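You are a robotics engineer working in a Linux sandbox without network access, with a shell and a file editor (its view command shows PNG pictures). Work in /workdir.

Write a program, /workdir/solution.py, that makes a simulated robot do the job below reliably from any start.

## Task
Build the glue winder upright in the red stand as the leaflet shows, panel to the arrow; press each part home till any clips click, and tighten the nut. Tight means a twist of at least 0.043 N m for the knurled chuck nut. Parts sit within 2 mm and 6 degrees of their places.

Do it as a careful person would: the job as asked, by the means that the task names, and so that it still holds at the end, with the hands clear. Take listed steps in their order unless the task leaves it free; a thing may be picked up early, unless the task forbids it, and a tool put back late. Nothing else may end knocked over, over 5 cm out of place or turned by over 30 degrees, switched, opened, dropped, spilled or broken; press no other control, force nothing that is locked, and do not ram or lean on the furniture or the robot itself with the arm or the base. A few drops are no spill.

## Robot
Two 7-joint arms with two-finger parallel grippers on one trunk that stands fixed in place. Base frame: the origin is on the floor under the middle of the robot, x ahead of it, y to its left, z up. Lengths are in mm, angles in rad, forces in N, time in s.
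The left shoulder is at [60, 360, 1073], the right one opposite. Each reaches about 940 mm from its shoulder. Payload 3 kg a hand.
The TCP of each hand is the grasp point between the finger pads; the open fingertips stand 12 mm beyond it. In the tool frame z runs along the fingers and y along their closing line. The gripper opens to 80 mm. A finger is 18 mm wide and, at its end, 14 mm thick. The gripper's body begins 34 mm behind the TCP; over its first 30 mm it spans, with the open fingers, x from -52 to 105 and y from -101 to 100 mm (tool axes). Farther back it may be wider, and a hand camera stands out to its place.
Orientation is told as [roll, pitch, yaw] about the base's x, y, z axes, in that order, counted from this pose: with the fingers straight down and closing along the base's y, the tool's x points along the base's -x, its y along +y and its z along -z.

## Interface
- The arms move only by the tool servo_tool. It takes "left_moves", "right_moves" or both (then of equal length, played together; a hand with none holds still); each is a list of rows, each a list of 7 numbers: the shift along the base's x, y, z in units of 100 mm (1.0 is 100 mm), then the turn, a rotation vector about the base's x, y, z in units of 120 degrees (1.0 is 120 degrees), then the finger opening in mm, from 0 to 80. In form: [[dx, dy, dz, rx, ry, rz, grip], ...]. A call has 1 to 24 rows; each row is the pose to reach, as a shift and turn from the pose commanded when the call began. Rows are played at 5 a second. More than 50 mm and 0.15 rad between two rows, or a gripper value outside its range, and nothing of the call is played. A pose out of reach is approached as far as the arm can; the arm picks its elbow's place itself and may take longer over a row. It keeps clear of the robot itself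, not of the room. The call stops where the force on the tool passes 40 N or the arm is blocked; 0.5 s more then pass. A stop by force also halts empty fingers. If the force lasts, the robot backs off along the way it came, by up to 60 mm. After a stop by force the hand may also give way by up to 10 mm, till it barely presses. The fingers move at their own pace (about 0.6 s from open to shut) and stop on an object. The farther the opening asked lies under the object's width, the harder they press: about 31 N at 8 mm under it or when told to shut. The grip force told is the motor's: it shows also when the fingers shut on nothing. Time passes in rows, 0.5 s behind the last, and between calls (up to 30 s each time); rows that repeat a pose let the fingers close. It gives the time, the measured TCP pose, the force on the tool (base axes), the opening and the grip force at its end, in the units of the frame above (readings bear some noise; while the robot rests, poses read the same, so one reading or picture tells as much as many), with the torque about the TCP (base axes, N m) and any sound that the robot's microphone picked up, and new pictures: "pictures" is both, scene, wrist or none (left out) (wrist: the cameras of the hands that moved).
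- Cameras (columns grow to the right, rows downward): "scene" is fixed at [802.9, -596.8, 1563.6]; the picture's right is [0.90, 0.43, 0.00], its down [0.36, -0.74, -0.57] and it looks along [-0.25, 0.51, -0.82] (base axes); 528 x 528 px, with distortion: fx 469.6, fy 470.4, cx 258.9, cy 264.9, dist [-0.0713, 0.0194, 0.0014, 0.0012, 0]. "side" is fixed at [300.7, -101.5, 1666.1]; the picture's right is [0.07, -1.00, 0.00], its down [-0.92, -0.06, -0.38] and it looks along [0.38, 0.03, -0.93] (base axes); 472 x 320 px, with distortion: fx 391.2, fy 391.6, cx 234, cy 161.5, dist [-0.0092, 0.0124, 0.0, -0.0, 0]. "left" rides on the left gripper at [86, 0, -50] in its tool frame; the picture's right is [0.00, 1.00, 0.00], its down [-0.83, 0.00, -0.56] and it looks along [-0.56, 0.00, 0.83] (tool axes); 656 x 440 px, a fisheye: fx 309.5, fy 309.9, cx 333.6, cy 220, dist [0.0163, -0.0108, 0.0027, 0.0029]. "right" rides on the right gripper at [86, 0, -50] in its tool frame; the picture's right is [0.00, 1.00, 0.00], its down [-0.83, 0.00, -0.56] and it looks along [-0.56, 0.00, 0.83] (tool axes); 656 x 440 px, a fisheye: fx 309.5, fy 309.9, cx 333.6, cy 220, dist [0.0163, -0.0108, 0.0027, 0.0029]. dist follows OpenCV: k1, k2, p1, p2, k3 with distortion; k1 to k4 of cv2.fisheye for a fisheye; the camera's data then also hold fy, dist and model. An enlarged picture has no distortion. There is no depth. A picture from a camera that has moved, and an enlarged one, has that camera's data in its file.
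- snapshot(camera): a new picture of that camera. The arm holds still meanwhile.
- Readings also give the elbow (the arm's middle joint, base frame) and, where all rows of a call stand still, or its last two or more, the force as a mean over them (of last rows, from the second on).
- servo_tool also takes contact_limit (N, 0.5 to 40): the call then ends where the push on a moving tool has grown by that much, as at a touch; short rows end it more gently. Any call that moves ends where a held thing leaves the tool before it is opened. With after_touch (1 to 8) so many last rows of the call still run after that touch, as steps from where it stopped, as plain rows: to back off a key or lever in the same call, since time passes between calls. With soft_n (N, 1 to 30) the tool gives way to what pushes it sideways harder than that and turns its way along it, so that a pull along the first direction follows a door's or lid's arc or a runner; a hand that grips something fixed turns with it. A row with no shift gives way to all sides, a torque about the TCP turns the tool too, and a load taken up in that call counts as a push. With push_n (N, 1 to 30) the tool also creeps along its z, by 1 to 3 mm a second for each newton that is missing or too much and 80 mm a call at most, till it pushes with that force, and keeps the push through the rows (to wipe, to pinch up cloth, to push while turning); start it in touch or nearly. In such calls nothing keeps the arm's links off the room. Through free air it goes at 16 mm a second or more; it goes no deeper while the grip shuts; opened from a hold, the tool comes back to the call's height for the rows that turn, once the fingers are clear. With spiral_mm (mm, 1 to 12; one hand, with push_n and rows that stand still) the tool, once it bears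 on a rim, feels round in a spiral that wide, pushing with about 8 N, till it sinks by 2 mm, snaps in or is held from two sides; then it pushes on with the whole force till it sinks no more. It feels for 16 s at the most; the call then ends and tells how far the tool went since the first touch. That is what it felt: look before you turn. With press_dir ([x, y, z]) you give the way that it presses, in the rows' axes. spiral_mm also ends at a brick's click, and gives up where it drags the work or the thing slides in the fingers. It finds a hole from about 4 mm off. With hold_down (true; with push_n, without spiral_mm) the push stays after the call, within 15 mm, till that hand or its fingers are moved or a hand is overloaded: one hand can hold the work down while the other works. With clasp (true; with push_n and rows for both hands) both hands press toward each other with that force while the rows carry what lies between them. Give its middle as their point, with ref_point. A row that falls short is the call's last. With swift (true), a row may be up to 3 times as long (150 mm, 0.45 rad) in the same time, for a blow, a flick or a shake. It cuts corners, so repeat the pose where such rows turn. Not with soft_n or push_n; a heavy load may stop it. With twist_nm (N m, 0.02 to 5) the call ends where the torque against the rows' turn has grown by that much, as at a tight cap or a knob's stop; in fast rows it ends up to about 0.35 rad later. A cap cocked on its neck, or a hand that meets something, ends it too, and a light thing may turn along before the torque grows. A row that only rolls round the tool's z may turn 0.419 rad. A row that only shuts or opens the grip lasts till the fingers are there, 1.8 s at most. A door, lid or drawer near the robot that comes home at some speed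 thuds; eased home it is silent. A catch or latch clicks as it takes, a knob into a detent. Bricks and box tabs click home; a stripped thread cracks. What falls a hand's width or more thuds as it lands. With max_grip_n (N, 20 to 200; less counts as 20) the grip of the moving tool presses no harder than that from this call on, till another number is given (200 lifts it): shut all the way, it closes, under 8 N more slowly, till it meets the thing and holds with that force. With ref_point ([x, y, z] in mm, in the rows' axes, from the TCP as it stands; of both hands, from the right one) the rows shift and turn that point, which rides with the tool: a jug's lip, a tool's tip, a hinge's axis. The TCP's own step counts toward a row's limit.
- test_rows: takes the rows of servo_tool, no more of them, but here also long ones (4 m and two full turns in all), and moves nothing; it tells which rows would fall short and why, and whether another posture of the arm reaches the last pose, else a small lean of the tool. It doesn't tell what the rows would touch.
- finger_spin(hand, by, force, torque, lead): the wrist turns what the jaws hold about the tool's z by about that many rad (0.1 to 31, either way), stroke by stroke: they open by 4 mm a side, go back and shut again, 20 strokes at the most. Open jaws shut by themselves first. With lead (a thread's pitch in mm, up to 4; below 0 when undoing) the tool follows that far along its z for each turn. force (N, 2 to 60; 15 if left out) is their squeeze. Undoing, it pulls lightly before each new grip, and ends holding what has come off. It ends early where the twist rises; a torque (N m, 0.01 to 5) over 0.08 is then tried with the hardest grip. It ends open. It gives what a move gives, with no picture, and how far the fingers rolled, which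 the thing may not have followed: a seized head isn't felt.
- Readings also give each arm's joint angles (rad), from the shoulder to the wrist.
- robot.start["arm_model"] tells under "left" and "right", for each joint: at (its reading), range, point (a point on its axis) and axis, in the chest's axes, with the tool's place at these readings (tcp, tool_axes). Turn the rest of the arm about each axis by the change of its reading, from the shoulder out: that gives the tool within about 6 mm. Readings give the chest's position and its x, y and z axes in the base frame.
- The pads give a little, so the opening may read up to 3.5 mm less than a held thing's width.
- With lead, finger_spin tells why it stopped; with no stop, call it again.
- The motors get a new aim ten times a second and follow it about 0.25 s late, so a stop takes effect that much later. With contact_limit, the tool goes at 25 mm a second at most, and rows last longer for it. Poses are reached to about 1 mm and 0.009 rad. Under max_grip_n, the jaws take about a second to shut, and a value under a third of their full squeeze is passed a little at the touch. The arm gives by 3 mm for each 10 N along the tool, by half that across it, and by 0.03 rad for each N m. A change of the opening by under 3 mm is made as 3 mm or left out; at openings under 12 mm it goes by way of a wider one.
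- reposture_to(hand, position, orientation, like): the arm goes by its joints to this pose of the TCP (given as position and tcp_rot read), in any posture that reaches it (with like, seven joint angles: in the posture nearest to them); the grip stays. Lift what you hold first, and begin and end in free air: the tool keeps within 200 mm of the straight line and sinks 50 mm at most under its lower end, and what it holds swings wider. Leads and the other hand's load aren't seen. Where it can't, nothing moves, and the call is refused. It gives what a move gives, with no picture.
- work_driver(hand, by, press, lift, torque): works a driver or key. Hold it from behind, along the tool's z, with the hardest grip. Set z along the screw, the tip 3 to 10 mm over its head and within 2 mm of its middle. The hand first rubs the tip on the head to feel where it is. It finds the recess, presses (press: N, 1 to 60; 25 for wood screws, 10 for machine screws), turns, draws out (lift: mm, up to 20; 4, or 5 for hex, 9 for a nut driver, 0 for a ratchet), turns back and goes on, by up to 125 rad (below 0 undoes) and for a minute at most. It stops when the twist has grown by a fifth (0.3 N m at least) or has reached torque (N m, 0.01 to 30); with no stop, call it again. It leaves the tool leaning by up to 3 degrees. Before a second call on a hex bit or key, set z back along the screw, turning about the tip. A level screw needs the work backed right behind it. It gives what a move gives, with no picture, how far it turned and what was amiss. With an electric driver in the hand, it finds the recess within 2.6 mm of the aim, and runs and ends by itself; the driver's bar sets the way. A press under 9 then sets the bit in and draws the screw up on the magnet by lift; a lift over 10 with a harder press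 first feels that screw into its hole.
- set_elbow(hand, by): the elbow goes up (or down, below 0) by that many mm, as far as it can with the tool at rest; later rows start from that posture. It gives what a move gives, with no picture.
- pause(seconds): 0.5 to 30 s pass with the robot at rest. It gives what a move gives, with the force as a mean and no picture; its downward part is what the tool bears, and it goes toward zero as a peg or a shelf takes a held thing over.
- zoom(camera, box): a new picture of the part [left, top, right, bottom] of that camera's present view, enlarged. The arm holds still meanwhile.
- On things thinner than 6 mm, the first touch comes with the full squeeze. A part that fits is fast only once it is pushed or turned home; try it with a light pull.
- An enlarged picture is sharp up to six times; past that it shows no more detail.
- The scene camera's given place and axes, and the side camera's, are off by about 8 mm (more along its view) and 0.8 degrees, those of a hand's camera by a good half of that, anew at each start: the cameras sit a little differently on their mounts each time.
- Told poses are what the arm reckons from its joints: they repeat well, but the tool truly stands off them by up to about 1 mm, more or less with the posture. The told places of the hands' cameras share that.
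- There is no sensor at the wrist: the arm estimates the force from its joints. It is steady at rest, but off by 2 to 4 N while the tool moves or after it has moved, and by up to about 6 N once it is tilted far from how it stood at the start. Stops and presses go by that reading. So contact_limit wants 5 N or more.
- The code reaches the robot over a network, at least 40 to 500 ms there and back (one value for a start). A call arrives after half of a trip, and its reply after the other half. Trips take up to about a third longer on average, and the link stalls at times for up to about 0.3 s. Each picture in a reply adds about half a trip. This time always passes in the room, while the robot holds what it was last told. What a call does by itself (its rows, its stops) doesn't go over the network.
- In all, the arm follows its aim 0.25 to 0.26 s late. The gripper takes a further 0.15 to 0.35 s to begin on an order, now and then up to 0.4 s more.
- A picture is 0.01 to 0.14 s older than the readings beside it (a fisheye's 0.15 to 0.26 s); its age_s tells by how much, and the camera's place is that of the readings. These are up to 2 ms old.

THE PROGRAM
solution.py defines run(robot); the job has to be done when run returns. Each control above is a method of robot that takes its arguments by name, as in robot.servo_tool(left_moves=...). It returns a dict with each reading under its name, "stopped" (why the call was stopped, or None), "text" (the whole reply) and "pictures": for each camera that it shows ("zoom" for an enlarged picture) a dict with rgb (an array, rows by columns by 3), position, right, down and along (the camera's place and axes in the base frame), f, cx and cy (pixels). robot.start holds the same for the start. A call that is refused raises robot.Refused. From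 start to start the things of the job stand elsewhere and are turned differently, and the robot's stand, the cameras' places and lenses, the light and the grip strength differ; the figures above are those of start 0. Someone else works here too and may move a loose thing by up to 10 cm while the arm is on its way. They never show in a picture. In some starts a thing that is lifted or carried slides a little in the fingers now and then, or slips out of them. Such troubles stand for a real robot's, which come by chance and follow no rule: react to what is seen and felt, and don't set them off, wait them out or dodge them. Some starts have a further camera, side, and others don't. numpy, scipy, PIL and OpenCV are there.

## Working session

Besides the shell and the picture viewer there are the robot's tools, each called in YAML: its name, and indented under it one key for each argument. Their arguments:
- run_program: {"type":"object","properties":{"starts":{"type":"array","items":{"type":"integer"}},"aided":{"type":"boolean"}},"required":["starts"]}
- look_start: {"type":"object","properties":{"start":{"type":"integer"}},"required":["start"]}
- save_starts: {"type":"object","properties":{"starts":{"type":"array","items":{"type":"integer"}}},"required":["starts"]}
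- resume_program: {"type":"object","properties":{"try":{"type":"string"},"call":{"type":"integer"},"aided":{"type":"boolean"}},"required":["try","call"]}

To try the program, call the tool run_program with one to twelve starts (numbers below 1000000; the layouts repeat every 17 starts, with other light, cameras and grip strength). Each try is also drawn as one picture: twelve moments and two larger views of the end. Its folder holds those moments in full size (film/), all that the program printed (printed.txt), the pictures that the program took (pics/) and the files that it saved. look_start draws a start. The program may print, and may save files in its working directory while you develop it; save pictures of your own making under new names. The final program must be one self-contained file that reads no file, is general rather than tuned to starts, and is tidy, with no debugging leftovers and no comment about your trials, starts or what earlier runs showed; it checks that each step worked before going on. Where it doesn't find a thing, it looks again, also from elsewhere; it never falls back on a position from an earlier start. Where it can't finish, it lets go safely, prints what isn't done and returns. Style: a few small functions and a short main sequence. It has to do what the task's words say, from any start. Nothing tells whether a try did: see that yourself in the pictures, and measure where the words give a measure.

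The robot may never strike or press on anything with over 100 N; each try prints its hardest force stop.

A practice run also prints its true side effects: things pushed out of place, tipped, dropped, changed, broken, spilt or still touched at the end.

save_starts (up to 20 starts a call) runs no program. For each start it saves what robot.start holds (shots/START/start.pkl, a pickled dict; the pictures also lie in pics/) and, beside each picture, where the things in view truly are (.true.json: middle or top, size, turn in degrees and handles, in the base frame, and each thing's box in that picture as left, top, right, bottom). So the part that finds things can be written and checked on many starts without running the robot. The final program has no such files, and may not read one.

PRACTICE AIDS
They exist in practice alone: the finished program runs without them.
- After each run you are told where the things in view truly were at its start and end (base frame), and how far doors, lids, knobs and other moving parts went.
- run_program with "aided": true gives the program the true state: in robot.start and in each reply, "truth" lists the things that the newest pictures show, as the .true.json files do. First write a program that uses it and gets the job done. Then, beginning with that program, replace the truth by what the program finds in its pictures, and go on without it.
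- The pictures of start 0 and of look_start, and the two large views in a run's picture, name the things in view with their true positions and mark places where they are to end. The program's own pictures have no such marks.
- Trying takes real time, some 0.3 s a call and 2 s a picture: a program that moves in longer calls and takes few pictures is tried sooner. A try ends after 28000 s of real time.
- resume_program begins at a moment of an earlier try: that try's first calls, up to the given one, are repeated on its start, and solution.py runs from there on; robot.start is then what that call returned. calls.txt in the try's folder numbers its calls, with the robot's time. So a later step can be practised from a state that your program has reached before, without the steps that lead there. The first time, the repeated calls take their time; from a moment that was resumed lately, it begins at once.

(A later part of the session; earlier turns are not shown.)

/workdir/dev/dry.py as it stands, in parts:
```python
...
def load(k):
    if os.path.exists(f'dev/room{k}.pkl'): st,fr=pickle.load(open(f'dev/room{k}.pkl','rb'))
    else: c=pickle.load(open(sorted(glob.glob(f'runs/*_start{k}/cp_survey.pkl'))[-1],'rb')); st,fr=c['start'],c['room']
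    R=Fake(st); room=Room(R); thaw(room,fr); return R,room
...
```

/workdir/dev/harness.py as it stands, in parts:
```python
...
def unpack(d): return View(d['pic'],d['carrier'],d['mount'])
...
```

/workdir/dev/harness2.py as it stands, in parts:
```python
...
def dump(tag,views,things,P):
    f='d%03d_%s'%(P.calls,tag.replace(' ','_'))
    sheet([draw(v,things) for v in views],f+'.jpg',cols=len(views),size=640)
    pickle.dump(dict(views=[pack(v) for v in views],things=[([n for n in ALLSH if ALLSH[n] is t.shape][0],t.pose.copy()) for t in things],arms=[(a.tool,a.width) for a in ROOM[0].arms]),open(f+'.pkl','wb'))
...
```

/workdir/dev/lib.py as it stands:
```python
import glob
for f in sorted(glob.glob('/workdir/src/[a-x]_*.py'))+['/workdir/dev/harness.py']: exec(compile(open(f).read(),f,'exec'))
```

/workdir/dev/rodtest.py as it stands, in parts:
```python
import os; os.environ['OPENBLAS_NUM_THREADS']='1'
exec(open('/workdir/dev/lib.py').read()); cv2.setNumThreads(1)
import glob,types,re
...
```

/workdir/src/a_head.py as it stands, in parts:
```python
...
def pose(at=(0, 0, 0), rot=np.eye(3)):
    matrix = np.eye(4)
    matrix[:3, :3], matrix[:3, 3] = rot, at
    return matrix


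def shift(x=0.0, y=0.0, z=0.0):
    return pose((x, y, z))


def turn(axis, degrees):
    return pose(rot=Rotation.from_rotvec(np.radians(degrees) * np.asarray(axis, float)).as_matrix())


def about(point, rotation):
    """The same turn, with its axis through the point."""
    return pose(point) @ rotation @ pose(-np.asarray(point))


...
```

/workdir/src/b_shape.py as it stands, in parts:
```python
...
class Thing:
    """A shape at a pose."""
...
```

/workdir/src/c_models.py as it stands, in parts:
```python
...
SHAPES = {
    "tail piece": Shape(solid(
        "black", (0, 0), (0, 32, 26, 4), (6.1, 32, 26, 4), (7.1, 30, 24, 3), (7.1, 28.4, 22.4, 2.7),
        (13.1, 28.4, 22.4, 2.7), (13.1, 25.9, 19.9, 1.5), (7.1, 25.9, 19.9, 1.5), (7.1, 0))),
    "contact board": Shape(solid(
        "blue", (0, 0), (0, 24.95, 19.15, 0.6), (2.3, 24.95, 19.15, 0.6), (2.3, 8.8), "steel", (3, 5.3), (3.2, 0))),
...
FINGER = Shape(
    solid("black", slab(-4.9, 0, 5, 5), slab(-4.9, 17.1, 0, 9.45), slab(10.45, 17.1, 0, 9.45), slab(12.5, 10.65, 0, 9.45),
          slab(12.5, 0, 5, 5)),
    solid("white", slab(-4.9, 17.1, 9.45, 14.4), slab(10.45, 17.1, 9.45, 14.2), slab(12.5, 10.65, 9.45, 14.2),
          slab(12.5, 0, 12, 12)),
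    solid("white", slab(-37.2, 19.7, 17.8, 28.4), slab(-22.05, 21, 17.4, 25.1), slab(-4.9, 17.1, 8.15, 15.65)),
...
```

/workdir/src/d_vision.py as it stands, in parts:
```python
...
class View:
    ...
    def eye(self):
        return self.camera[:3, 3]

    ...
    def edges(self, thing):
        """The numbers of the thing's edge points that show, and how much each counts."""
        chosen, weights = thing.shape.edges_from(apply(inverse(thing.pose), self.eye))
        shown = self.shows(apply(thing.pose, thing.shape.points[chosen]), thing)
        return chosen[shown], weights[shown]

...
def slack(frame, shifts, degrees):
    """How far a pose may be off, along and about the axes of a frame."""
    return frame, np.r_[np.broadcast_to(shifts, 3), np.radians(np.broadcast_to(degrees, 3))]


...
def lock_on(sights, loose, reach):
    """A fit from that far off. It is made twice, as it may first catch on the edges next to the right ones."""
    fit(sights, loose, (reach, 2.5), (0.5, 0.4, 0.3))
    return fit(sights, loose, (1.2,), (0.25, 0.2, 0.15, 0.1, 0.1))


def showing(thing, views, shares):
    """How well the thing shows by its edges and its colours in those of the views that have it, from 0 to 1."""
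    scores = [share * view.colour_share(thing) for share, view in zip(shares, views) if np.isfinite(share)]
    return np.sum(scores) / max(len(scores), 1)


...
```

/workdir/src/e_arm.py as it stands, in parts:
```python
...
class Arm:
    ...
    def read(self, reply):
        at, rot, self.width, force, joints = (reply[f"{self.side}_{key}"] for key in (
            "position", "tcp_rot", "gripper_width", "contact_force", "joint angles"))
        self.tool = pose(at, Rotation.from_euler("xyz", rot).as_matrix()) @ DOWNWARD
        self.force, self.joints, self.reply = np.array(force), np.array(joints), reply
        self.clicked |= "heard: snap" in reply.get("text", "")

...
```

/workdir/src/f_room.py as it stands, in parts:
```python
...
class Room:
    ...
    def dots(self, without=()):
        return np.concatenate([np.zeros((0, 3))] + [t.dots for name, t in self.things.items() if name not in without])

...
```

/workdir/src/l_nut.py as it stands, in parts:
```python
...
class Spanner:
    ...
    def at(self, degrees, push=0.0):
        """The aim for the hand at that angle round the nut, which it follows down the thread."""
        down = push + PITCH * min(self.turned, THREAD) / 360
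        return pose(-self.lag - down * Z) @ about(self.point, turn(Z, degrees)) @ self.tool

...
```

View /tmp/a.jpg

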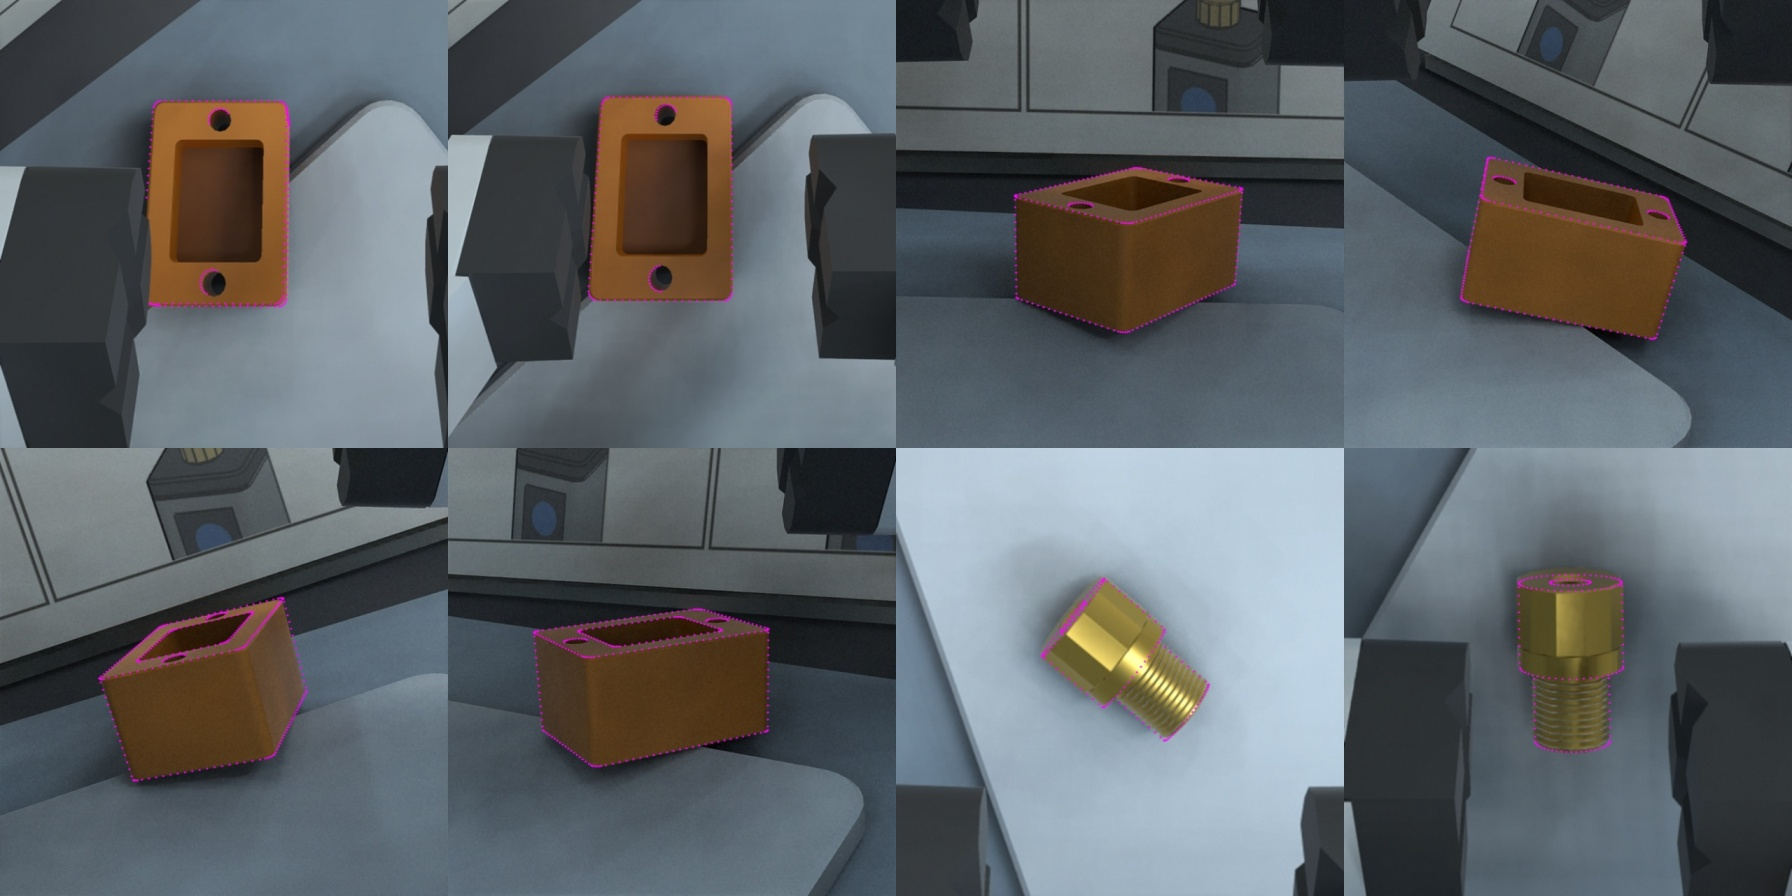

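```bash
cd /workdir; cat > dev/fliptest.py <<'E'
import os; os.environ['OPENBLAS_NUM_THREADS']='1'
exec(open('/workdir/dev/lib.py').read()); cv2.setNumThreads(1)
import glob,types,re
out=[]
for run in sys.argv[2:]:
    for f in sorted(glob.glob(f'runs/{run}/d*_m.pkl')):
        d=pickle.load(open(f,'rb')); name,at=d['things'][0]
        if name in('rod','housing'): continue
        views=[unpack(v) for v in d['views']]; w=[w for t,w in d['arms'] if np.allclose(t,views[1].carrier)][0]
        for v in views: v.screens=[Thing(FINGER,v.carrier@turn(Z,a)@shift(y=w/2)) for a in(0,180)]
        sh=SHAPES[name]; r=[]
        for ch in (np.eye(4),turn(X,180),turn(Y,180)):
            t=Thing(sh,at@about(sh.dots.mean(axis=0),ch)); s=lock_on([(v,t) for v in views],{t:slack(pose(t.middle),4,(4,4,6))},6)
            r.append((showing(t,views,s),sum(v.edges(t)[1].sum() for v in views),t.pose[2,2]))
        out.append((run,f[-9:-6],name,r))
pickle.dump(out,open(sys.argv[1],'wb'))
E
(timeout 560 python3 dev/fliptest.py /tmp/fl1.pkl 039_start47 039_start50 039_start51 039_start49 & timeout 560 python3 dev/fliptest.py /tmp/fl2.pkl 038_start39 038_start40 038_start42 038_start46 038_start48; wait); python3 - <<'E'
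import pickle
o=pickle.load(open('/tmp/fl1.pkl','rb'))+pickle.load(open('/tmp/fl2.pkl','rb'))
for run,n,name,r in sorted(o,key=lambda x:x[2]):
    a=r[0]; b=max(r[1:])
    if b[0]>.75*a[0]: print(run[-2:],n,name,'kept %.2f L%.0f up%.1f'%a,' flip %.2f L%.0f up%.1f'%b,' ratio %.2f'%(b[0]/a[0]),'ev %.2f'%((b[0]-.15)*b[1]/((a[0]-.15)*a[1])))
print(len(o))
E
```

```text
47 120 cell sleeve kept 0.45 L475 up-0.0  flip 0.34 L525 up0.0  ratio 0.76 ev 0.70
47 134 cell sleeve kept 0.38 L455 up0.0  flip 0.43 L445 up-0.0  ratio 1.14 ev 1.21
47 140 cell sleeve kept 0.40 L459 up0.0  flip 0.32 L535 up-0.0  ratio 0.80 ev 0.80
47 157 cell sleeve kept 0.50 L527 up1.0  flip 0.39 L460 up-1.0  ratio 0.80 ev 0.62
50 157 cell sleeve kept 0.51 L521 up0.0  flip 0.41 L463 up0.0  ratio 0.80 ev 0.64
51 142 cell sleeve kept 0.43 L531 up-0.0  flip 0.40 L459 up0.0  ratio 0.93 ev 0.77
49 123 cell sleeve kept 0.43 L534 up-0.0  flip 0.33 L460 up0.0  ratio 0.76 ev 0.55
42 128 cell sleeve kept 0.48 L475 up-0.1  flip 0.39 L548 up0.1  ratio 0.82 ev 0.85
42 152 cell sleeve kept 0.44 L533 up-0.0  flip 0.35 L459 up-0.0  ratio 0.81 ev 0.61
42 173 cell sleeve kept 0.40 L532 up-0.0  flip 0.34 L462 up-0.0  ratio 0.85 ev 0.66
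46 130 cell sleeve kept 0.42 L456 up-0.0  flip 0.36 L467 up0.0  ratio 0.85 ev 0.79
48 208 cell sleeve kept 0.28 L359 up-0.0  flip 0.29 L373 up-0.0  ratio 1.03 ev 1.11
47 090 contact board kept 0.50 L243 up1.0  flip 0.42 L215 up-1.0  ratio 0.85 ev 0.69
50 108 contact board kept 0.62 L243 up1.0  flip 0.65 L215 up-1.0  ratio 1.04 ev 0.93
51 119 contact board kept 0.45 L243 up1.0  flip 0.38 L215 up-1.0  ratio 0.84 ev 0.68
49 096 contact board kept 0.54 L243 up1.0  flip 0.55 L215 up-1.0  ratio 1.02 ev 0.91
39 100 contact board kept 0.58 L243 up1.0  flip 0.57 L215 up-1.0  ratio 0.99 ev 0.88
40 115 contact board kept 0.58 L243 up1.0  flip 0.56 L215 up-1.0  ratio 0.97 ev 0.85
42 101 contact board kept 0.58 L243 up1.0  flip 0.58 L215 up-1.0  ratio 0.99 ev 0.88
46 105 contact board kept 0.66 L243 up1.0  flip 0.68 L215 up-1.0  ratio 1.02 ev 0.90
48 167 contact board kept 0.62 L243 up1.0  flip 0.65 L215 up-1.0  ratio 1.05 ev 0.95
50 233 control board kept 0.70 L299 up1.0  flip 0.64 L233 up-1.0  ratio 0.92 ev 0.70
51 206 control board kept 0.70 L299 up1.0  flip 0.65 L233 up-1.0  ratio 0.93 ev 0.71
39 184 control board kept 0.73 L299 up1.0  flip 0.67 L233 up-1.0  ratio 0.92 ev 0.71
40 220 control board kept 0.50 L299 up1.0  flip 0.49 L233 up-1.0  ratio 0.98 ev 0.76
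42 232 control board kept 0.70 L299 up1.0  flip 0.64 L233 up-1.0  ratio 0.91 ev 0.69
46 193 control board kept 0.65 L299 up1.0  flip 0.59 L233 up-1.0  ratio 0.91 ev 0.69
48 275 control board kept 0.69 L299 up1.0  flip 0.64 L233 up-1.0  ratio 0.93 ev 0.71
50 319 gearbox kept 0.44 L331 up1.0  flip 0.36 L274 up-1.0  ratio 0.81 ev 0.59
42 320 gearbox kept 0.40 L329 up1.0  flip 0.44 L221 up-1.0  ratio 1.10 ev 0.78
48 367 gearbox kept 0.35 L328 up1.0  flip 0.33 L221 up-1.0  ratio 0.95 ev 0.61
48 376 gearbox kept 0.36 L329 up1.0  flip 0.33 L221 up-1.0  ratio 0.93 ev 0.59
48 385 gearbox kept 0.34 L329 up1.0  flip 0.32 L221 up-1.0  ratio 0.93 ev 0.58
48 394 gearbox kept 0.34 L329 up1.0  flip 0.31 L221 up-1.0  ratio 0.92 ev 0.58
48 403 gearbox kept 0.33 L329 up1.0  flip 0.31 L221 up-1.0  ratio 0.93 ev 0.59
47 244 motor mount kept 0.53 L375 up1.0  flip 0.52 L276 up-1.0  ratio 0.98 ev 0.72
50 263 motor mount kept 0.55 L373 up1.0  flip 0.57 L276 up-1.0  ratio 1.04 ev 0.78
51 236 motor mount kept 0.50 L221 up-1.0  flip 0.44 L332 up1.0  ratio 0.88 ev 1.25
51 242 motor mount kept 0.68 L288 up-1.0  flip 0.73 L371 up1.0  ratio 1.07 ev 1.40
51 254 motor mount kept 0.75 L371 up1.0  flip 0.71 L288 up-1.0  ratio 0.95 ev 0.73
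51 258 motor mount kept 0.74 L352 up1.0  flip 0.70 L276 up-1.0  ratio 0.95 ev 0.74
39 210 motor mount kept 0.58 L373 up1.0  flip 0.54 L276 up-1.0  ratio 0.94 ev 0.68
40 248 motor mount kept 0.66 L371 up1.0  flip 0.66 L276 up-1.0  ratio 1.00 ev 0.74
42 261 motor mount kept 0.61 L371 up1.0  flip 0.56 L276 up-1.0  ratio 0.92 ev 0.66
46 220 motor mount kept 0.59 L371 up1.0  flip 0.56 L276 up-1.0  ratio 0.94 ev 0.68
48 305 motor mount kept 0.51 L361 up1.0  flip 0.48 L280 up-1.0  ratio 0.95 ev 0.72
39 574 nut kept 0.65 L218 up1.0  flip 0.53 L232 up-1.0  ratio 0.82 ev 0.82
39 595 nut kept 0.66 L218 up1.0  flip 0.54 L230 up-1.0  ratio 0.82 ev 0.81
50 075 tail piece kept 0.00 L654 up1.0  flip 0.00 L367 up-1.0  ratio 2.38 ev 0.56
126
```

```bash
cd /workdir; python3 - <<'E'
import cv2,glob,numpy as np
fs=['runs/039_start47/d120_m.jpg','runs/039_start47/d134_m.jpg','runs/038_start48/d208_m.jpg','runs/039_start50/d075_m.jpg']
ims=[cv2.resize(cv2.imread(f),None,fx=.7,fy=.7,interpolation=cv2.INTER_AREA) for f in fs]
cv2.imwrite('/tmp/a.jpg',np.vstack([np.hstack(ims[:2]),np.hstack(ims[2:])]))
E
awk '/checkpoint contact/{f=1} /checkpoint cell sleeve/{f=0} f' runs/039_start47/log.txt | grep -v home_in | cut -c1-200 | head -14; head -12 runs/039_start50/log.txt | cut -c1-200
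```

```text
checkpoint contact board call 115 t None cpu 45 MB 457
cell sleeve left 270/-90 stopover [447.6  106.57 754.59  80.93  46.72  46.72] []
 measure cell sleeve True moved [-0.27  0.13  0.82] 1.0 [687.46 134.71 749.08  81.13  46.22  46.22] low -0.51 vs truth [ 0.44  0.06 -0.92] yaw 60.0 tilt 90.0
cell sleeve left 270/-90 stopover [447.6  106.57 754.59  80.93  46.72  46.72] []
  width 25.0 of 25.0 28.9
cell sleeve left 270/-45 last []
 measure cell sleeve True moved [-13.65   7.57  -0.53] 180.0 [469.87  92.85 753.79 -80.95 -46.66  46.66] low -0.80 vs truth [-13.21   7.33  -1.21] yaw 60.0 tilt 90.0
cell sleeve right 270/60 stopover [ 459.65   98.76  745.21   -0.     -0.   -150.  ] []
 measure cell sleeve True moved [12.95 -7.24  0.76] 180.0 [446.64 106.53 754.54  80.92  46.74  46.74] low -0.05 vs truth [-0.26  0.08 -0.46] yaw 60.0 tilt 90.0
cell sleeve right 90/60 stopover [460.25  99.24 745.21   0.     0.    30.  ] []
  width 24.6 of 25.0 29.2
cell sleeve left 0/0 last []
 measure cell sleeve True moved [ 0.01  0.49 -0.64] 0.2 [460.53 100.02 744.35   0.     0.    29.79] low -0.87 vs truth [ 0.53  0.02 -0.75] yaw 30.0 tilt 0.0
cell sleeve left 0/0 last []
missing []
TRUTH 
checkpoint survey call 71 t None cpu 35 MB 507
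TRUTH 
checkpoint clear_round_stand call 71 t None cpu 35 MB 508
tail piece right 0/0 last []
 measure tail piece False moved [0.03 0.07 0.6 ] 0.6 [ 456.58 -382.07  739.68    0.      0.    -27.01] low 0.13 vs truth [ 75.58 -11.07  -0.77] yaw 154.0 tilt 0.0
tail piece right 270/0 last []
 measure tail piece True moved [-0.34  0.61  1.39] 0.8 [ 380.03 -371.26  739.95    0.      0.    153.83] low 0.40 vs truth [-0.97 -0.26 -0.5 ] yaw 154.0 tilt 0.0
tail piece right 270/0 last []
    home_in [-0.03 -0.24  1.8 ] [ 0.6  1.5 -2.5] None
    home_in [ 0.27 -0.04  0.  ] [-0.5  0.4 -0.9] None
```

View /tmp/a.jpg

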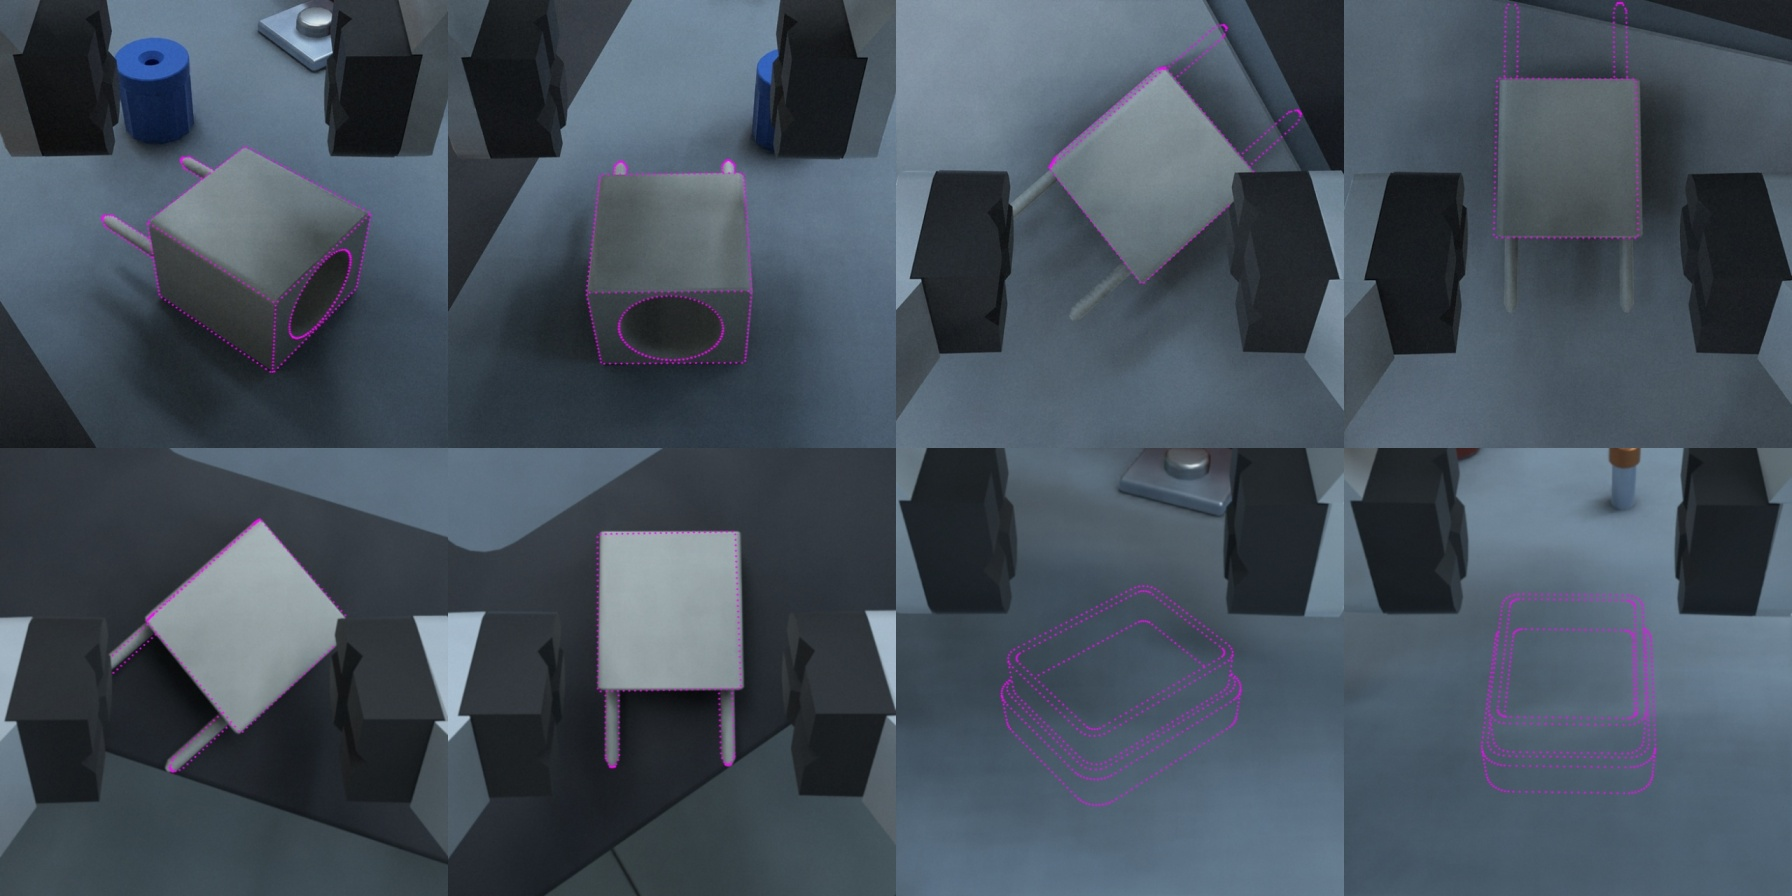

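```bash
cd /workdir; awk '/checkpoint bearing/{f=1} /checkpoint housing/{f=0} f' runs/039_start51/log.txt | grep -v "home_in\|press gone" | cut -c1-200; python3 - <<'E'
import cv2,glob,numpy as np
fs=sorted(glob.glob('runs/039_start51/d*_[ms].jpg')); fs=[f for f in fs if 355<int(f.split('/d')[-1][:3])<440]; print(fs)
ims=[cv2.resize(cv2.imread(f),None,fx=.6,fy=.6,interpolation=cv2.INTER_AREA) for f in fs[:8]]
while len(ims)%2: ims.append(ims[0]*0)
cv2.imwrite('/tmp/a.jpg',np.vstack([np.hstack(ims[i:i+2]) for i in range(0,len(ims),2)]))
E
```

```text
checkpoint bearing call 363 t None cpu 83 MB 492
housing right 90/60 stopover [ 558.89 -195.69  740.15    0.      0.    -60.  ] []
 measure housing True moved [ 0.88  1.49 -0.34] 180.0 [ 557.38 -255.49  753.27   29.62  110.37  110.38] low -0.23 vs truth [-0.09  1.46  0.1 ] yaw -30.0 tilt 90.0
housing right 270/-60 stopover [ 557.89 -197.02  740.15    0.      0.    180.  ] []
 measure housing True moved [-1.22  0.15 -0.26] 179.7 [ 601.03 -177.32  753.02   87.79  -23.33  -23.33] low -0.49 vs truth [-1.31  1.62 -0.16] yaw -30.0 tilt 90.0
housing right 90/60 stopover [ 558.89 -195.69  740.15    0.      0.    -60.  ] []
  width 31.7 of 32.0 30.2
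housing right 90/0 last []
 measure housing True moved [-11.47  -6.55  -0.65] 179.9 [ 547.45 -202.5   740.33    0.      0.    119.84] low 0.18 vs truth [-0.4   2.59  0.33] yaw -60.0 tilt 0.0
housing right 270/0 last []
  width 31.6 of 32.0 29.8
 sight 403 moved [-0.26 -0.3  -0.23  0.19  0.15 -0.18] build [-1.09 -0.9  -0.87] in stand [ -0.95   0.53 136.2   -0.05   0.1    0.83] last [ -0.37   0.15 100.27  -0.13   0.55  -0.  ] 0.59
 sight 406 moved [ 0.05  0.16  0.22  0.18 -0.02 -0.  ] build [0.48 0.16 0.13] in stand [ -0.24  -0.02 103.79   0.13   0.08   0.83] last [ -0.37   0.15 100.27  -0.13   0.55  -0.  ] 0.56
  peck gearbox [-0.37 -0.2  15.64 -0.08 -0.06  0.02] h -2.71 [ 1.8 -1.7  0. ]
 sight 410 moved [-0.02 -0.02 -0.02  0.    0.03 -0.09] build [-0.36 -0.14 -0.06] in stand [ 0.36  0.86 78.83  0.64  0.75 -0.06] last [ -0.37   0.15 100.27  -0.13   0.55  -0.  ] 0.57
  peck motor mount [-0.25 -0.42 11.21 -0.18 -0.09  0.02] h -2.69 [1.  0.3 1.2]
 sight 414 moved [ 0.05  0.08  0.06  0.08 -0.06 -0.  ] build [ 0.22  0.01 -0.2 ] in stand [ 0.06  0.28 31.08 -0.02  0.   -0.06] last [ -0.37   0.15 100.27  -0.13   0.55  -0.  ] 0.55
  peck tail piece [-0.08  0.13 10.35 -0.06  0.07 -0.11] h -2.75 [-0.6 -0.8  0.1]
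   press from 3.25
   # 421 servo_tool heard: snap
 sight 426 moved [ 0.07 -0.14 -0.07  0.2   0.26 -0.03] build [-0.14 -0.01 -0.06] in stand [-0.26 -0.21 21.37  0.29  0.15 -0.09] last [ -0.37   0.15 100.27  -0.13   0.55  -0.  ] 0.55
SEATED housing [-0.41 -0.44  0.12  0.24  0.21 -0.11] 0.55 CLICKED
TRUTH gear [  1.6  -0.7 104.9]/0 bear [  0.9  -0.  103.9]/0 hous [ 1.6 -0.6 66.9]/0
['runs/039_start51/d363_s.jpg', 'runs/039_start51/d368_m.jpg', 'runs/039_start51/d372_m.jpg', 'runs/039_start51/d393_m.jpg', 'runs/039_start51/d403_s.jpg', 'runs/039_start51/d406_s.jpg', 'runs/039_start51/d410_s.jpg', 'runs/039_start51/d414_s.jpg', 'runs/039_start51/d426_s.jpg', 'runs/039_start51/d433_m.jpg']
```

View /tmp/a.jpg

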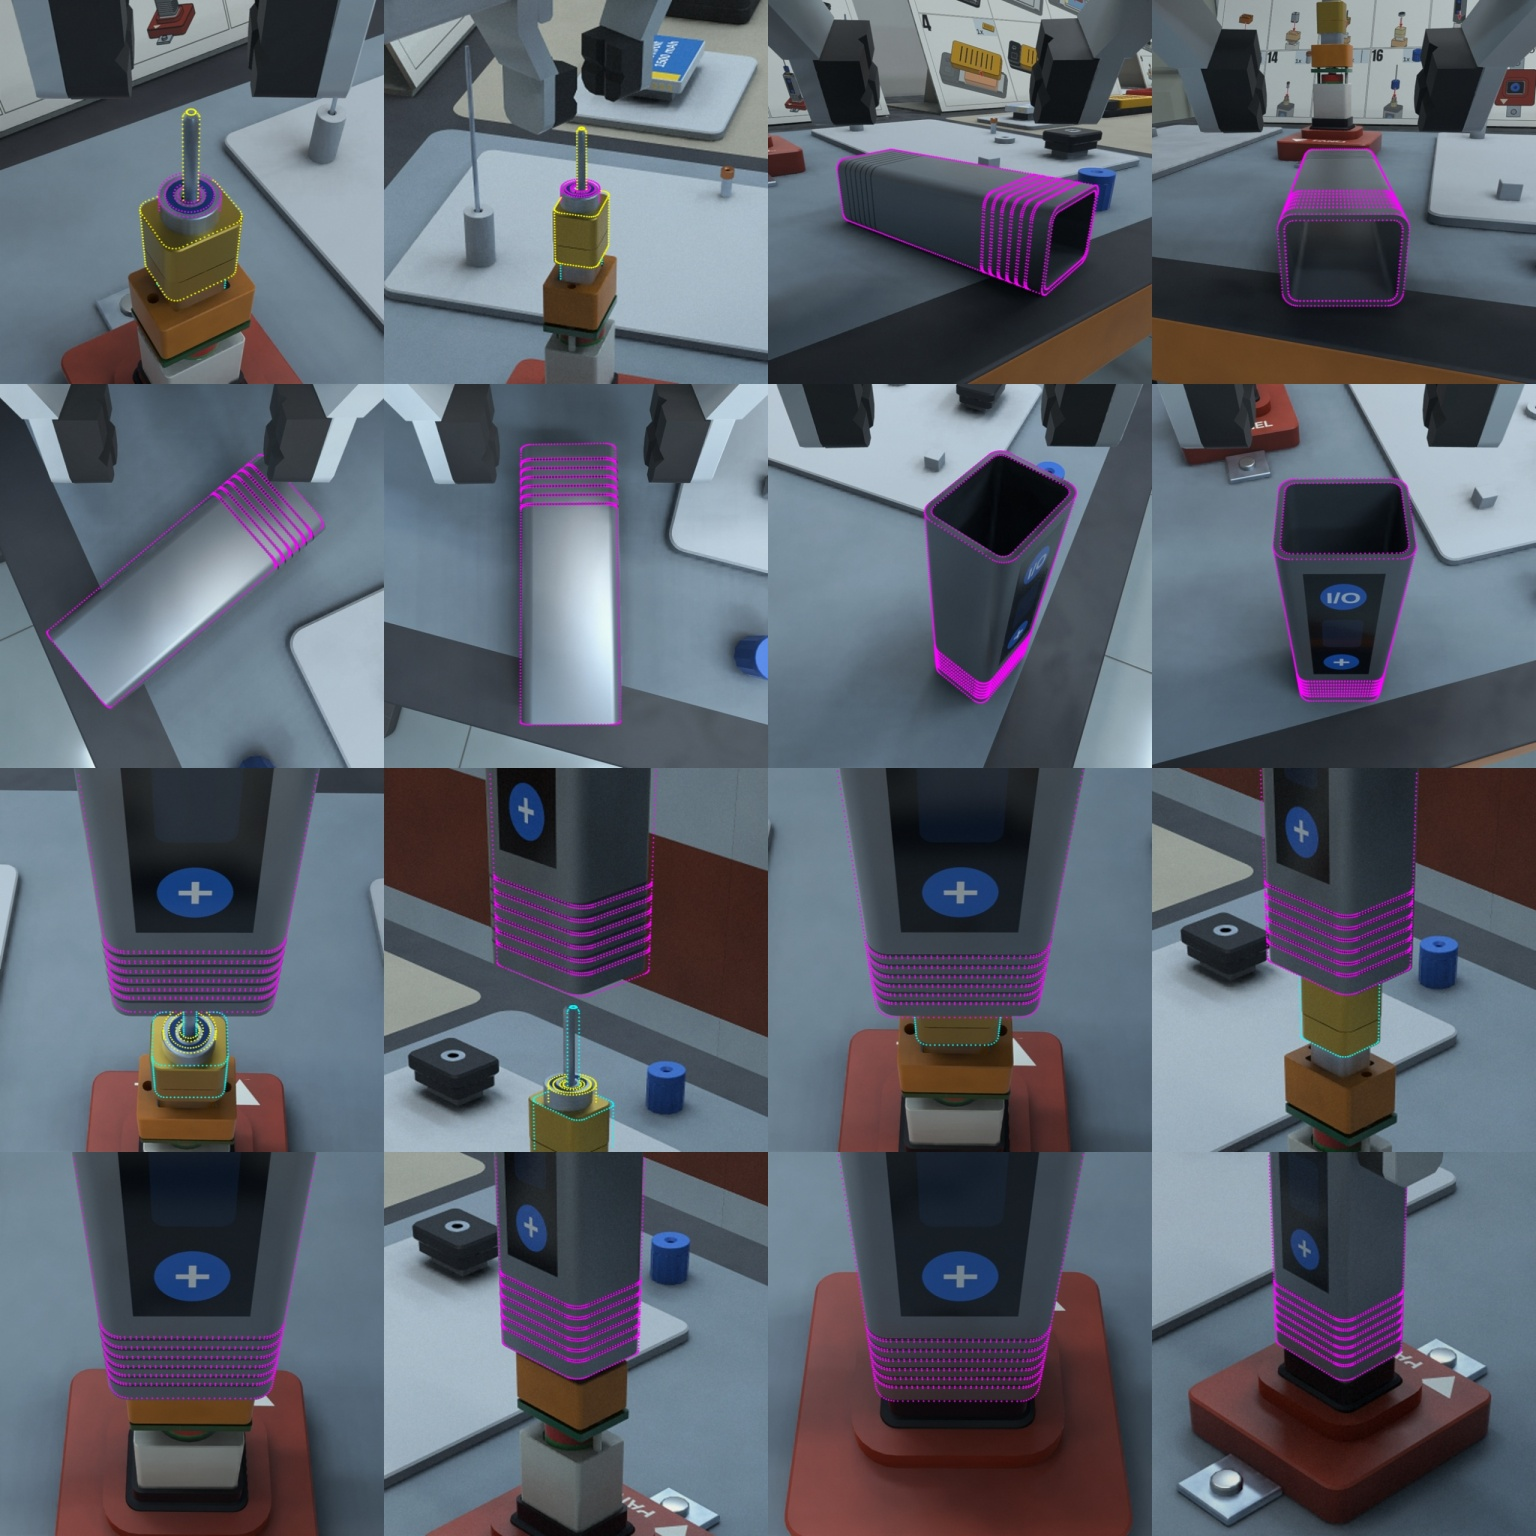

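```bash
cd /workdir; ls; wc -l src/*.py; cat src/a_head.py src/b_shape.py
```

```text
__pycache__
dev
pics
runs
shots
solution.py
src
src_0230
src_1540
src_1730
start0
summ.py
    78 src/a_head.py
   153 src/b_shape.py
    96 src/c_models.py
    82 src/c_parts.py
   228 src/d_vision.py
    69 src/d_wsearch.py
   183 src/e_arm.py
   179 src/f_room.py
   153 src/h_survey.py
   216 src/i_plan.py
   139 src/j_hands.py
   219 src/k_build.py
   126 src/l_nut.py
    84 src/x_main.py
  2005 total
"""Builds the glue winder in the red stand, part by part, as its leaflet shows.

Every part has a small 3D model. Its pose is found by fitting the model's edges to enlarged pictures of the
hand cameras. One hand carries a part, the other one looks on, and each step is checked before the next begins.
Lengths are in mm, forces in N, and poses are 4 x 4 matrices in the base frame.
"""
import copy
import itertools
from dataclasses import dataclass, replace

import cv2
import numpy as np
from scipy.spatial import cKDTree
from scipy.spatial.transform import Rotation

X, Y, Z = np.eye(3)


class Trouble(Exception):
    """A step did not work."""


# ---------------------------------------------------------------- poses

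def pose(at=(0, 0, 0), rot=np.eye(3)):
    matrix = np.eye(4)
    matrix[:3, :3], matrix[:3, 3] = rot, at
    return matrix


def shift(x=0.0, y=0.0, z=0.0):
    return pose((x, y, z))


def turn(axis, degrees):
    return pose(rot=Rotation.from_rotvec(np.radians(degrees) * np.asarray(axis, float)).as_matrix())


def about(point, rotation):
    """The same turn, with its axis through the point."""
    return pose(point) @ rotation @ pose(-np.asarray(point))


def nudge(step):
    """The pose for a shift and a rotation vector, six numbers in all."""
    return pose(step[:3], Rotation.from_rotvec(step[3:]).as_matrix())


def inverse(p):
    return pose(-p[:3, :3].T @ p[:3, 3], p[:3, :3].T)


def apply(p, points):
    return np.asarray(points, float) @ p[:3, :3].T + p[:3, 3]


def unit(v):
    v = np.asarray(v, float)
    return v / (np.linalg.norm(v, axis=-1, keepdims=True) + 1e-12)


def rotvec(a, b):
    """The rotation vector that turns pose a into pose b, in the base's axes."""
    return Rotation.from_matrix(b[:3, :3] @ a[:3, :3].T).as_rotvec()


def angle(a, b):
    return np.degrees(np.linalg.norm(rotvec(a, b)))


def distance(a, b):
    return np.linalg.norm(a[:3, 3] - b[:3, 3])


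def heading(v):
    return np.degrees(np.arctan2(v[1], v[0]))


# ---------------------------------------------------------------- shapes

# The ranges of hue (degrees), saturation and brightness in which each colour may show.
COLOURS = {
    "red": ((-12, 12), (0.3, 1), (0.15, 1)), "copper": ((10, 32), (0.24, 1), (0.2, 1)),
    "orange": ((17, 35), (0.33, 1), (0.12, 1)), "gold": ((38, 62), (0.26, 1), (0.12, 1)),
    "green": ((125, 180), (0.25, 1), (0.08, 1)), "blue": ((212, 232), (0.45, 1), (0.22, 1)),
    "black": ((-30, 330), (0, 0.5), (0, 0.33)), "white": ((-30, 330), (0, 0.19), (0.25, 1)),
    "steel": ((-30, 330), (0, 0.38), (0.3, 1)), "grey": ((-30, 330), (0, 0.38), (0.2, 1)),
    "any": ((-30, 330), (0, 1), (0, 1)),
}


def outline(z, a, b=None, r=None):
    """28 points round a rounded rectangle a x b at height z, or round a circle of diameter a."""
    b, r = (a, a / 2) if b is None else (b, r)
    arc = np.radians(np.arange(4)[:, None] * 90 + np.linspace(0, 90, 7)).ravel()
    corner = np.repeat([[1, 1], [-1, 1], [-1, -1], [1, -1]], 7, axis=0) * (a / 2 - r, b / 2 - r)
    return np.c_[corner + r * np.c_[np.cos(arc), np.sin(arc)], np.full(28, float(z))]


def solid(*profile, at=np.eye(4)):
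    """A skin over outlines, listed from the bottom's middle outward and up; a word sets the colour from there on."""
    rings, colours, colour = [], [], None
    for item in profile:
        if isinstance(item, str):
            colour = item
        else:
            rings.append(apply(at, outline(*item) if isinstance(item, tuple) else item))
            colours.append(colour)
    return np.array(rings), colours[1:]


def patch(colour, corners, at):
    """A flat, printed mark with these corners (anticlockwise), just over the plane z = 0 of the pose."""
    ring = np.asarray(corners, float)[np.arange(28) * len(corners) // 28, :2]
    return solid(colour, np.c_[ring, np.zeros(28)], np.tile([*ring.mean(axis=0), 0], (28, 1)), at=at @ shift(z=0.05))


class Shape:
    """The triangles of some solids, with dots on their faces and points on all edges that may show in a picture."""

    def __init__(self, *solids, spacing=1.0, dots=300):
        triangles, self.colours, edges = [], [], []
        for rings, colours in solids:
            ahead = np.roll(rings, -1, axis=1)
            normals = unit(np.cross(ahead[1:] - rings[:-1], rings[1:] - ahead[:-1]))
            for i, colour in enumerate(colours):
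                for corners in ((rings[i], ahead[i], ahead[i + 1]), (rings[i], ahead[i + 1], rings[i + 1])):
                    band = np.stack(corners, axis=1)
                    band = band[np.linalg.norm(np.cross(band[:, 1] - band[:, 0], band[:, 2] - band[:, 0]), axis=1) > 1e-6]
                    triangles.append(band)
                    self.colours += [colour] * len(band)
                real = np.flatnonzero(np.linalg.norm(normals[i], axis=1) > 0.5)
                edges += [(rings[i, k], rings[i + 1, k], normals[i, j], normals[i, k], False)
                          for j, k in zip(np.roll(real, 1), real)]
            for i in range(len(rings)):
                below, above = max(i - 1, 0), min(i, len(colours) - 1)
                border = below == above or colours[below] != colours[above]
                edges += [(p, q, m, n, border) for p, q, m, n in zip(rings[i], ahead[i], normals[below], normals[above])]
        self.triangles, self.colours = np.concatenate(triangles), np.array(self.colours)
        self.low, self.high = self.triangles.min(axis=(0, 1)), self.triangles.max(axis=(0, 1))
        self.middle, self.radius = (self.low + self.high) / 2, np.linalg.norm(self.high - self.low) / 2
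        self._sprinkle(dots)
        self._sample([e for e in edges if np.linalg.norm(e[1] - e[0]) > 1e-3], spacing)
        self.sketches = {}

    def _sprinkle(self, count):
        first, second, third = self.triangles.transpose(1, 0, 2)
        normals = np.cross(second - first, third - first)
        areas = np.cumsum(np.linalg.norm(normals, axis=1))
        face = np.searchsorted(areas, (np.arange(count) + 0.5) / count * areas[-1])
        shares = np.random.default_rng(0).dirichlet([1, 1, 1], count)
        self.dots, self.normals = np.einsum("nk,nkj->nj", shares, self.triangles[face]), unit(normals[face])
        self.dot_colours = np.array([list(COLOURS).index(colour) for colour in self.colours[face]])

    def _sample(self, edges, spacing):
        start, end, first, second, border = map(np.array, zip(*edges))
        length = np.linalg.norm(end - start, axis=1)
        count = np.ceil(length / spacing).astype(int)
        edge = np.repeat(np.arange(len(count)), count)
        share = (np.arange(len(edge)) - np.repeat(np.cumsum(count) - count, count) + 0.5) / count[edge]
        self.points = start[edge] + share[:, None] * (end - start)[edge]
        self.tangents, self.lengths = unit(end - start)[edge], (length / count)[edge]
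        self.sides = np.stack([first[edge], second[edge]])
        sharp = (np.sum(first * second, axis=1) < 0.8)[edge]
        self.marked = border[edge] | sharp
        self.skin = np.r_[self.dots, self.points[np.diff(np.cumsum(self.lengths * sharp) // 3, prepend=0) > 0]]

    def first_hits(self, eye, rays):
        """How far along each ray from the eye the shape is met, in ray lengths, and on which triangle."""
        corners = self.triangles - eye
        walls = np.cross(corners[:, [2, 0, 1]], corners[:, [1, 2, 0]])
        volume = np.sum(walls[:, 0] * corners[:, 0], axis=1)
        facing = np.flatnonzero(volume > 1e-6)
        if not len(facing):
            return np.full(len(rays), np.inf), np.zeros(len(rays), int)
        shares = [rays @ (walls[facing, k] / volume[facing, None]).T for k in range(3)]
        nearness = np.where((shares[0] >= 0) & (shares[1] >= 0) & (shares[2] >= 0), sum(shares), 0)
        return 1 / np.maximum(nearness.max(axis=1), 1e-9), facing[nearness.argmax(axis=1)]

    def edges_from(self, eye):
        """The numbers of the edge points that show from the eye, and how much each counts."""
        facing = np.sum(self.sides * (eye - self.points), axis=2) > 0
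        rim = facing[0] != facing[1]
        chosen = np.flatnonzero(rim | (self.marked & facing[0]))
        chosen = chosen[~self.hides(eye, self.points[chosen])]
        return chosen, self.lengths[chosen] * np.where(rim[chosen], 1, 0.5)

    def dots_from(self, eye):
        chosen = np.flatnonzero(np.sum(unit(eye - self.dots) * self.normals, axis=1) > 0.2)
        return chosen[~self.hides(eye, self.dots[chosen])]

    def sketch_from(self, eye):
        """Fewer edge points with their weights, and dots, as they show from about there; kept for the next time."""
        away = np.linalg.norm(eye - self.middle)
        key = (*np.round(7 * (eye - self.middle) / away), np.round(np.log(away)))
        if key not in self.sketches:
            chosen, weights = self.edges_from(eye)
            shares = np.searchsorted(np.cumsum(weights), (np.arange(160) + 0.5) / 160 * weights.sum())
            kept, counts = np.unique(chosen[shares], return_counts=True)
            self.sketches[key] = kept, counts, self.dots_from(eye)
        return self.sketches[key]

    def hides(self, eye, points):
        rays = points - eye
        return (1 - self.first_hits(eye, rays)[0]) * np.linalg.norm(rays, axis=1) > 0.25


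@dataclass(eq=False)
class Thing:
    """A shape at a pose."""
    shape: Shape
    pose: np.ndarray

    @property
    def middle(self):
        return apply(self.pose, self.shape.middle)

    @property
    def dots(self):
        """Points on its faces and its sharp edges."""
        return apply(self.pose, self.shape.skin)

    def hides(self, eye, points):
        back = inverse(self.pose)
        eye, points = apply(back, eye), apply(back, points)
        rays = unit(points - eye)
        near = np.linalg.norm(np.cross(rays, self.shape.middle - eye), axis=1) < self.shape.radius
        hidden = np.zeros(len(points), bool)
        if near.any():
            hidden[near] = self.shape.hides(eye, points[near])
        return hidden
```

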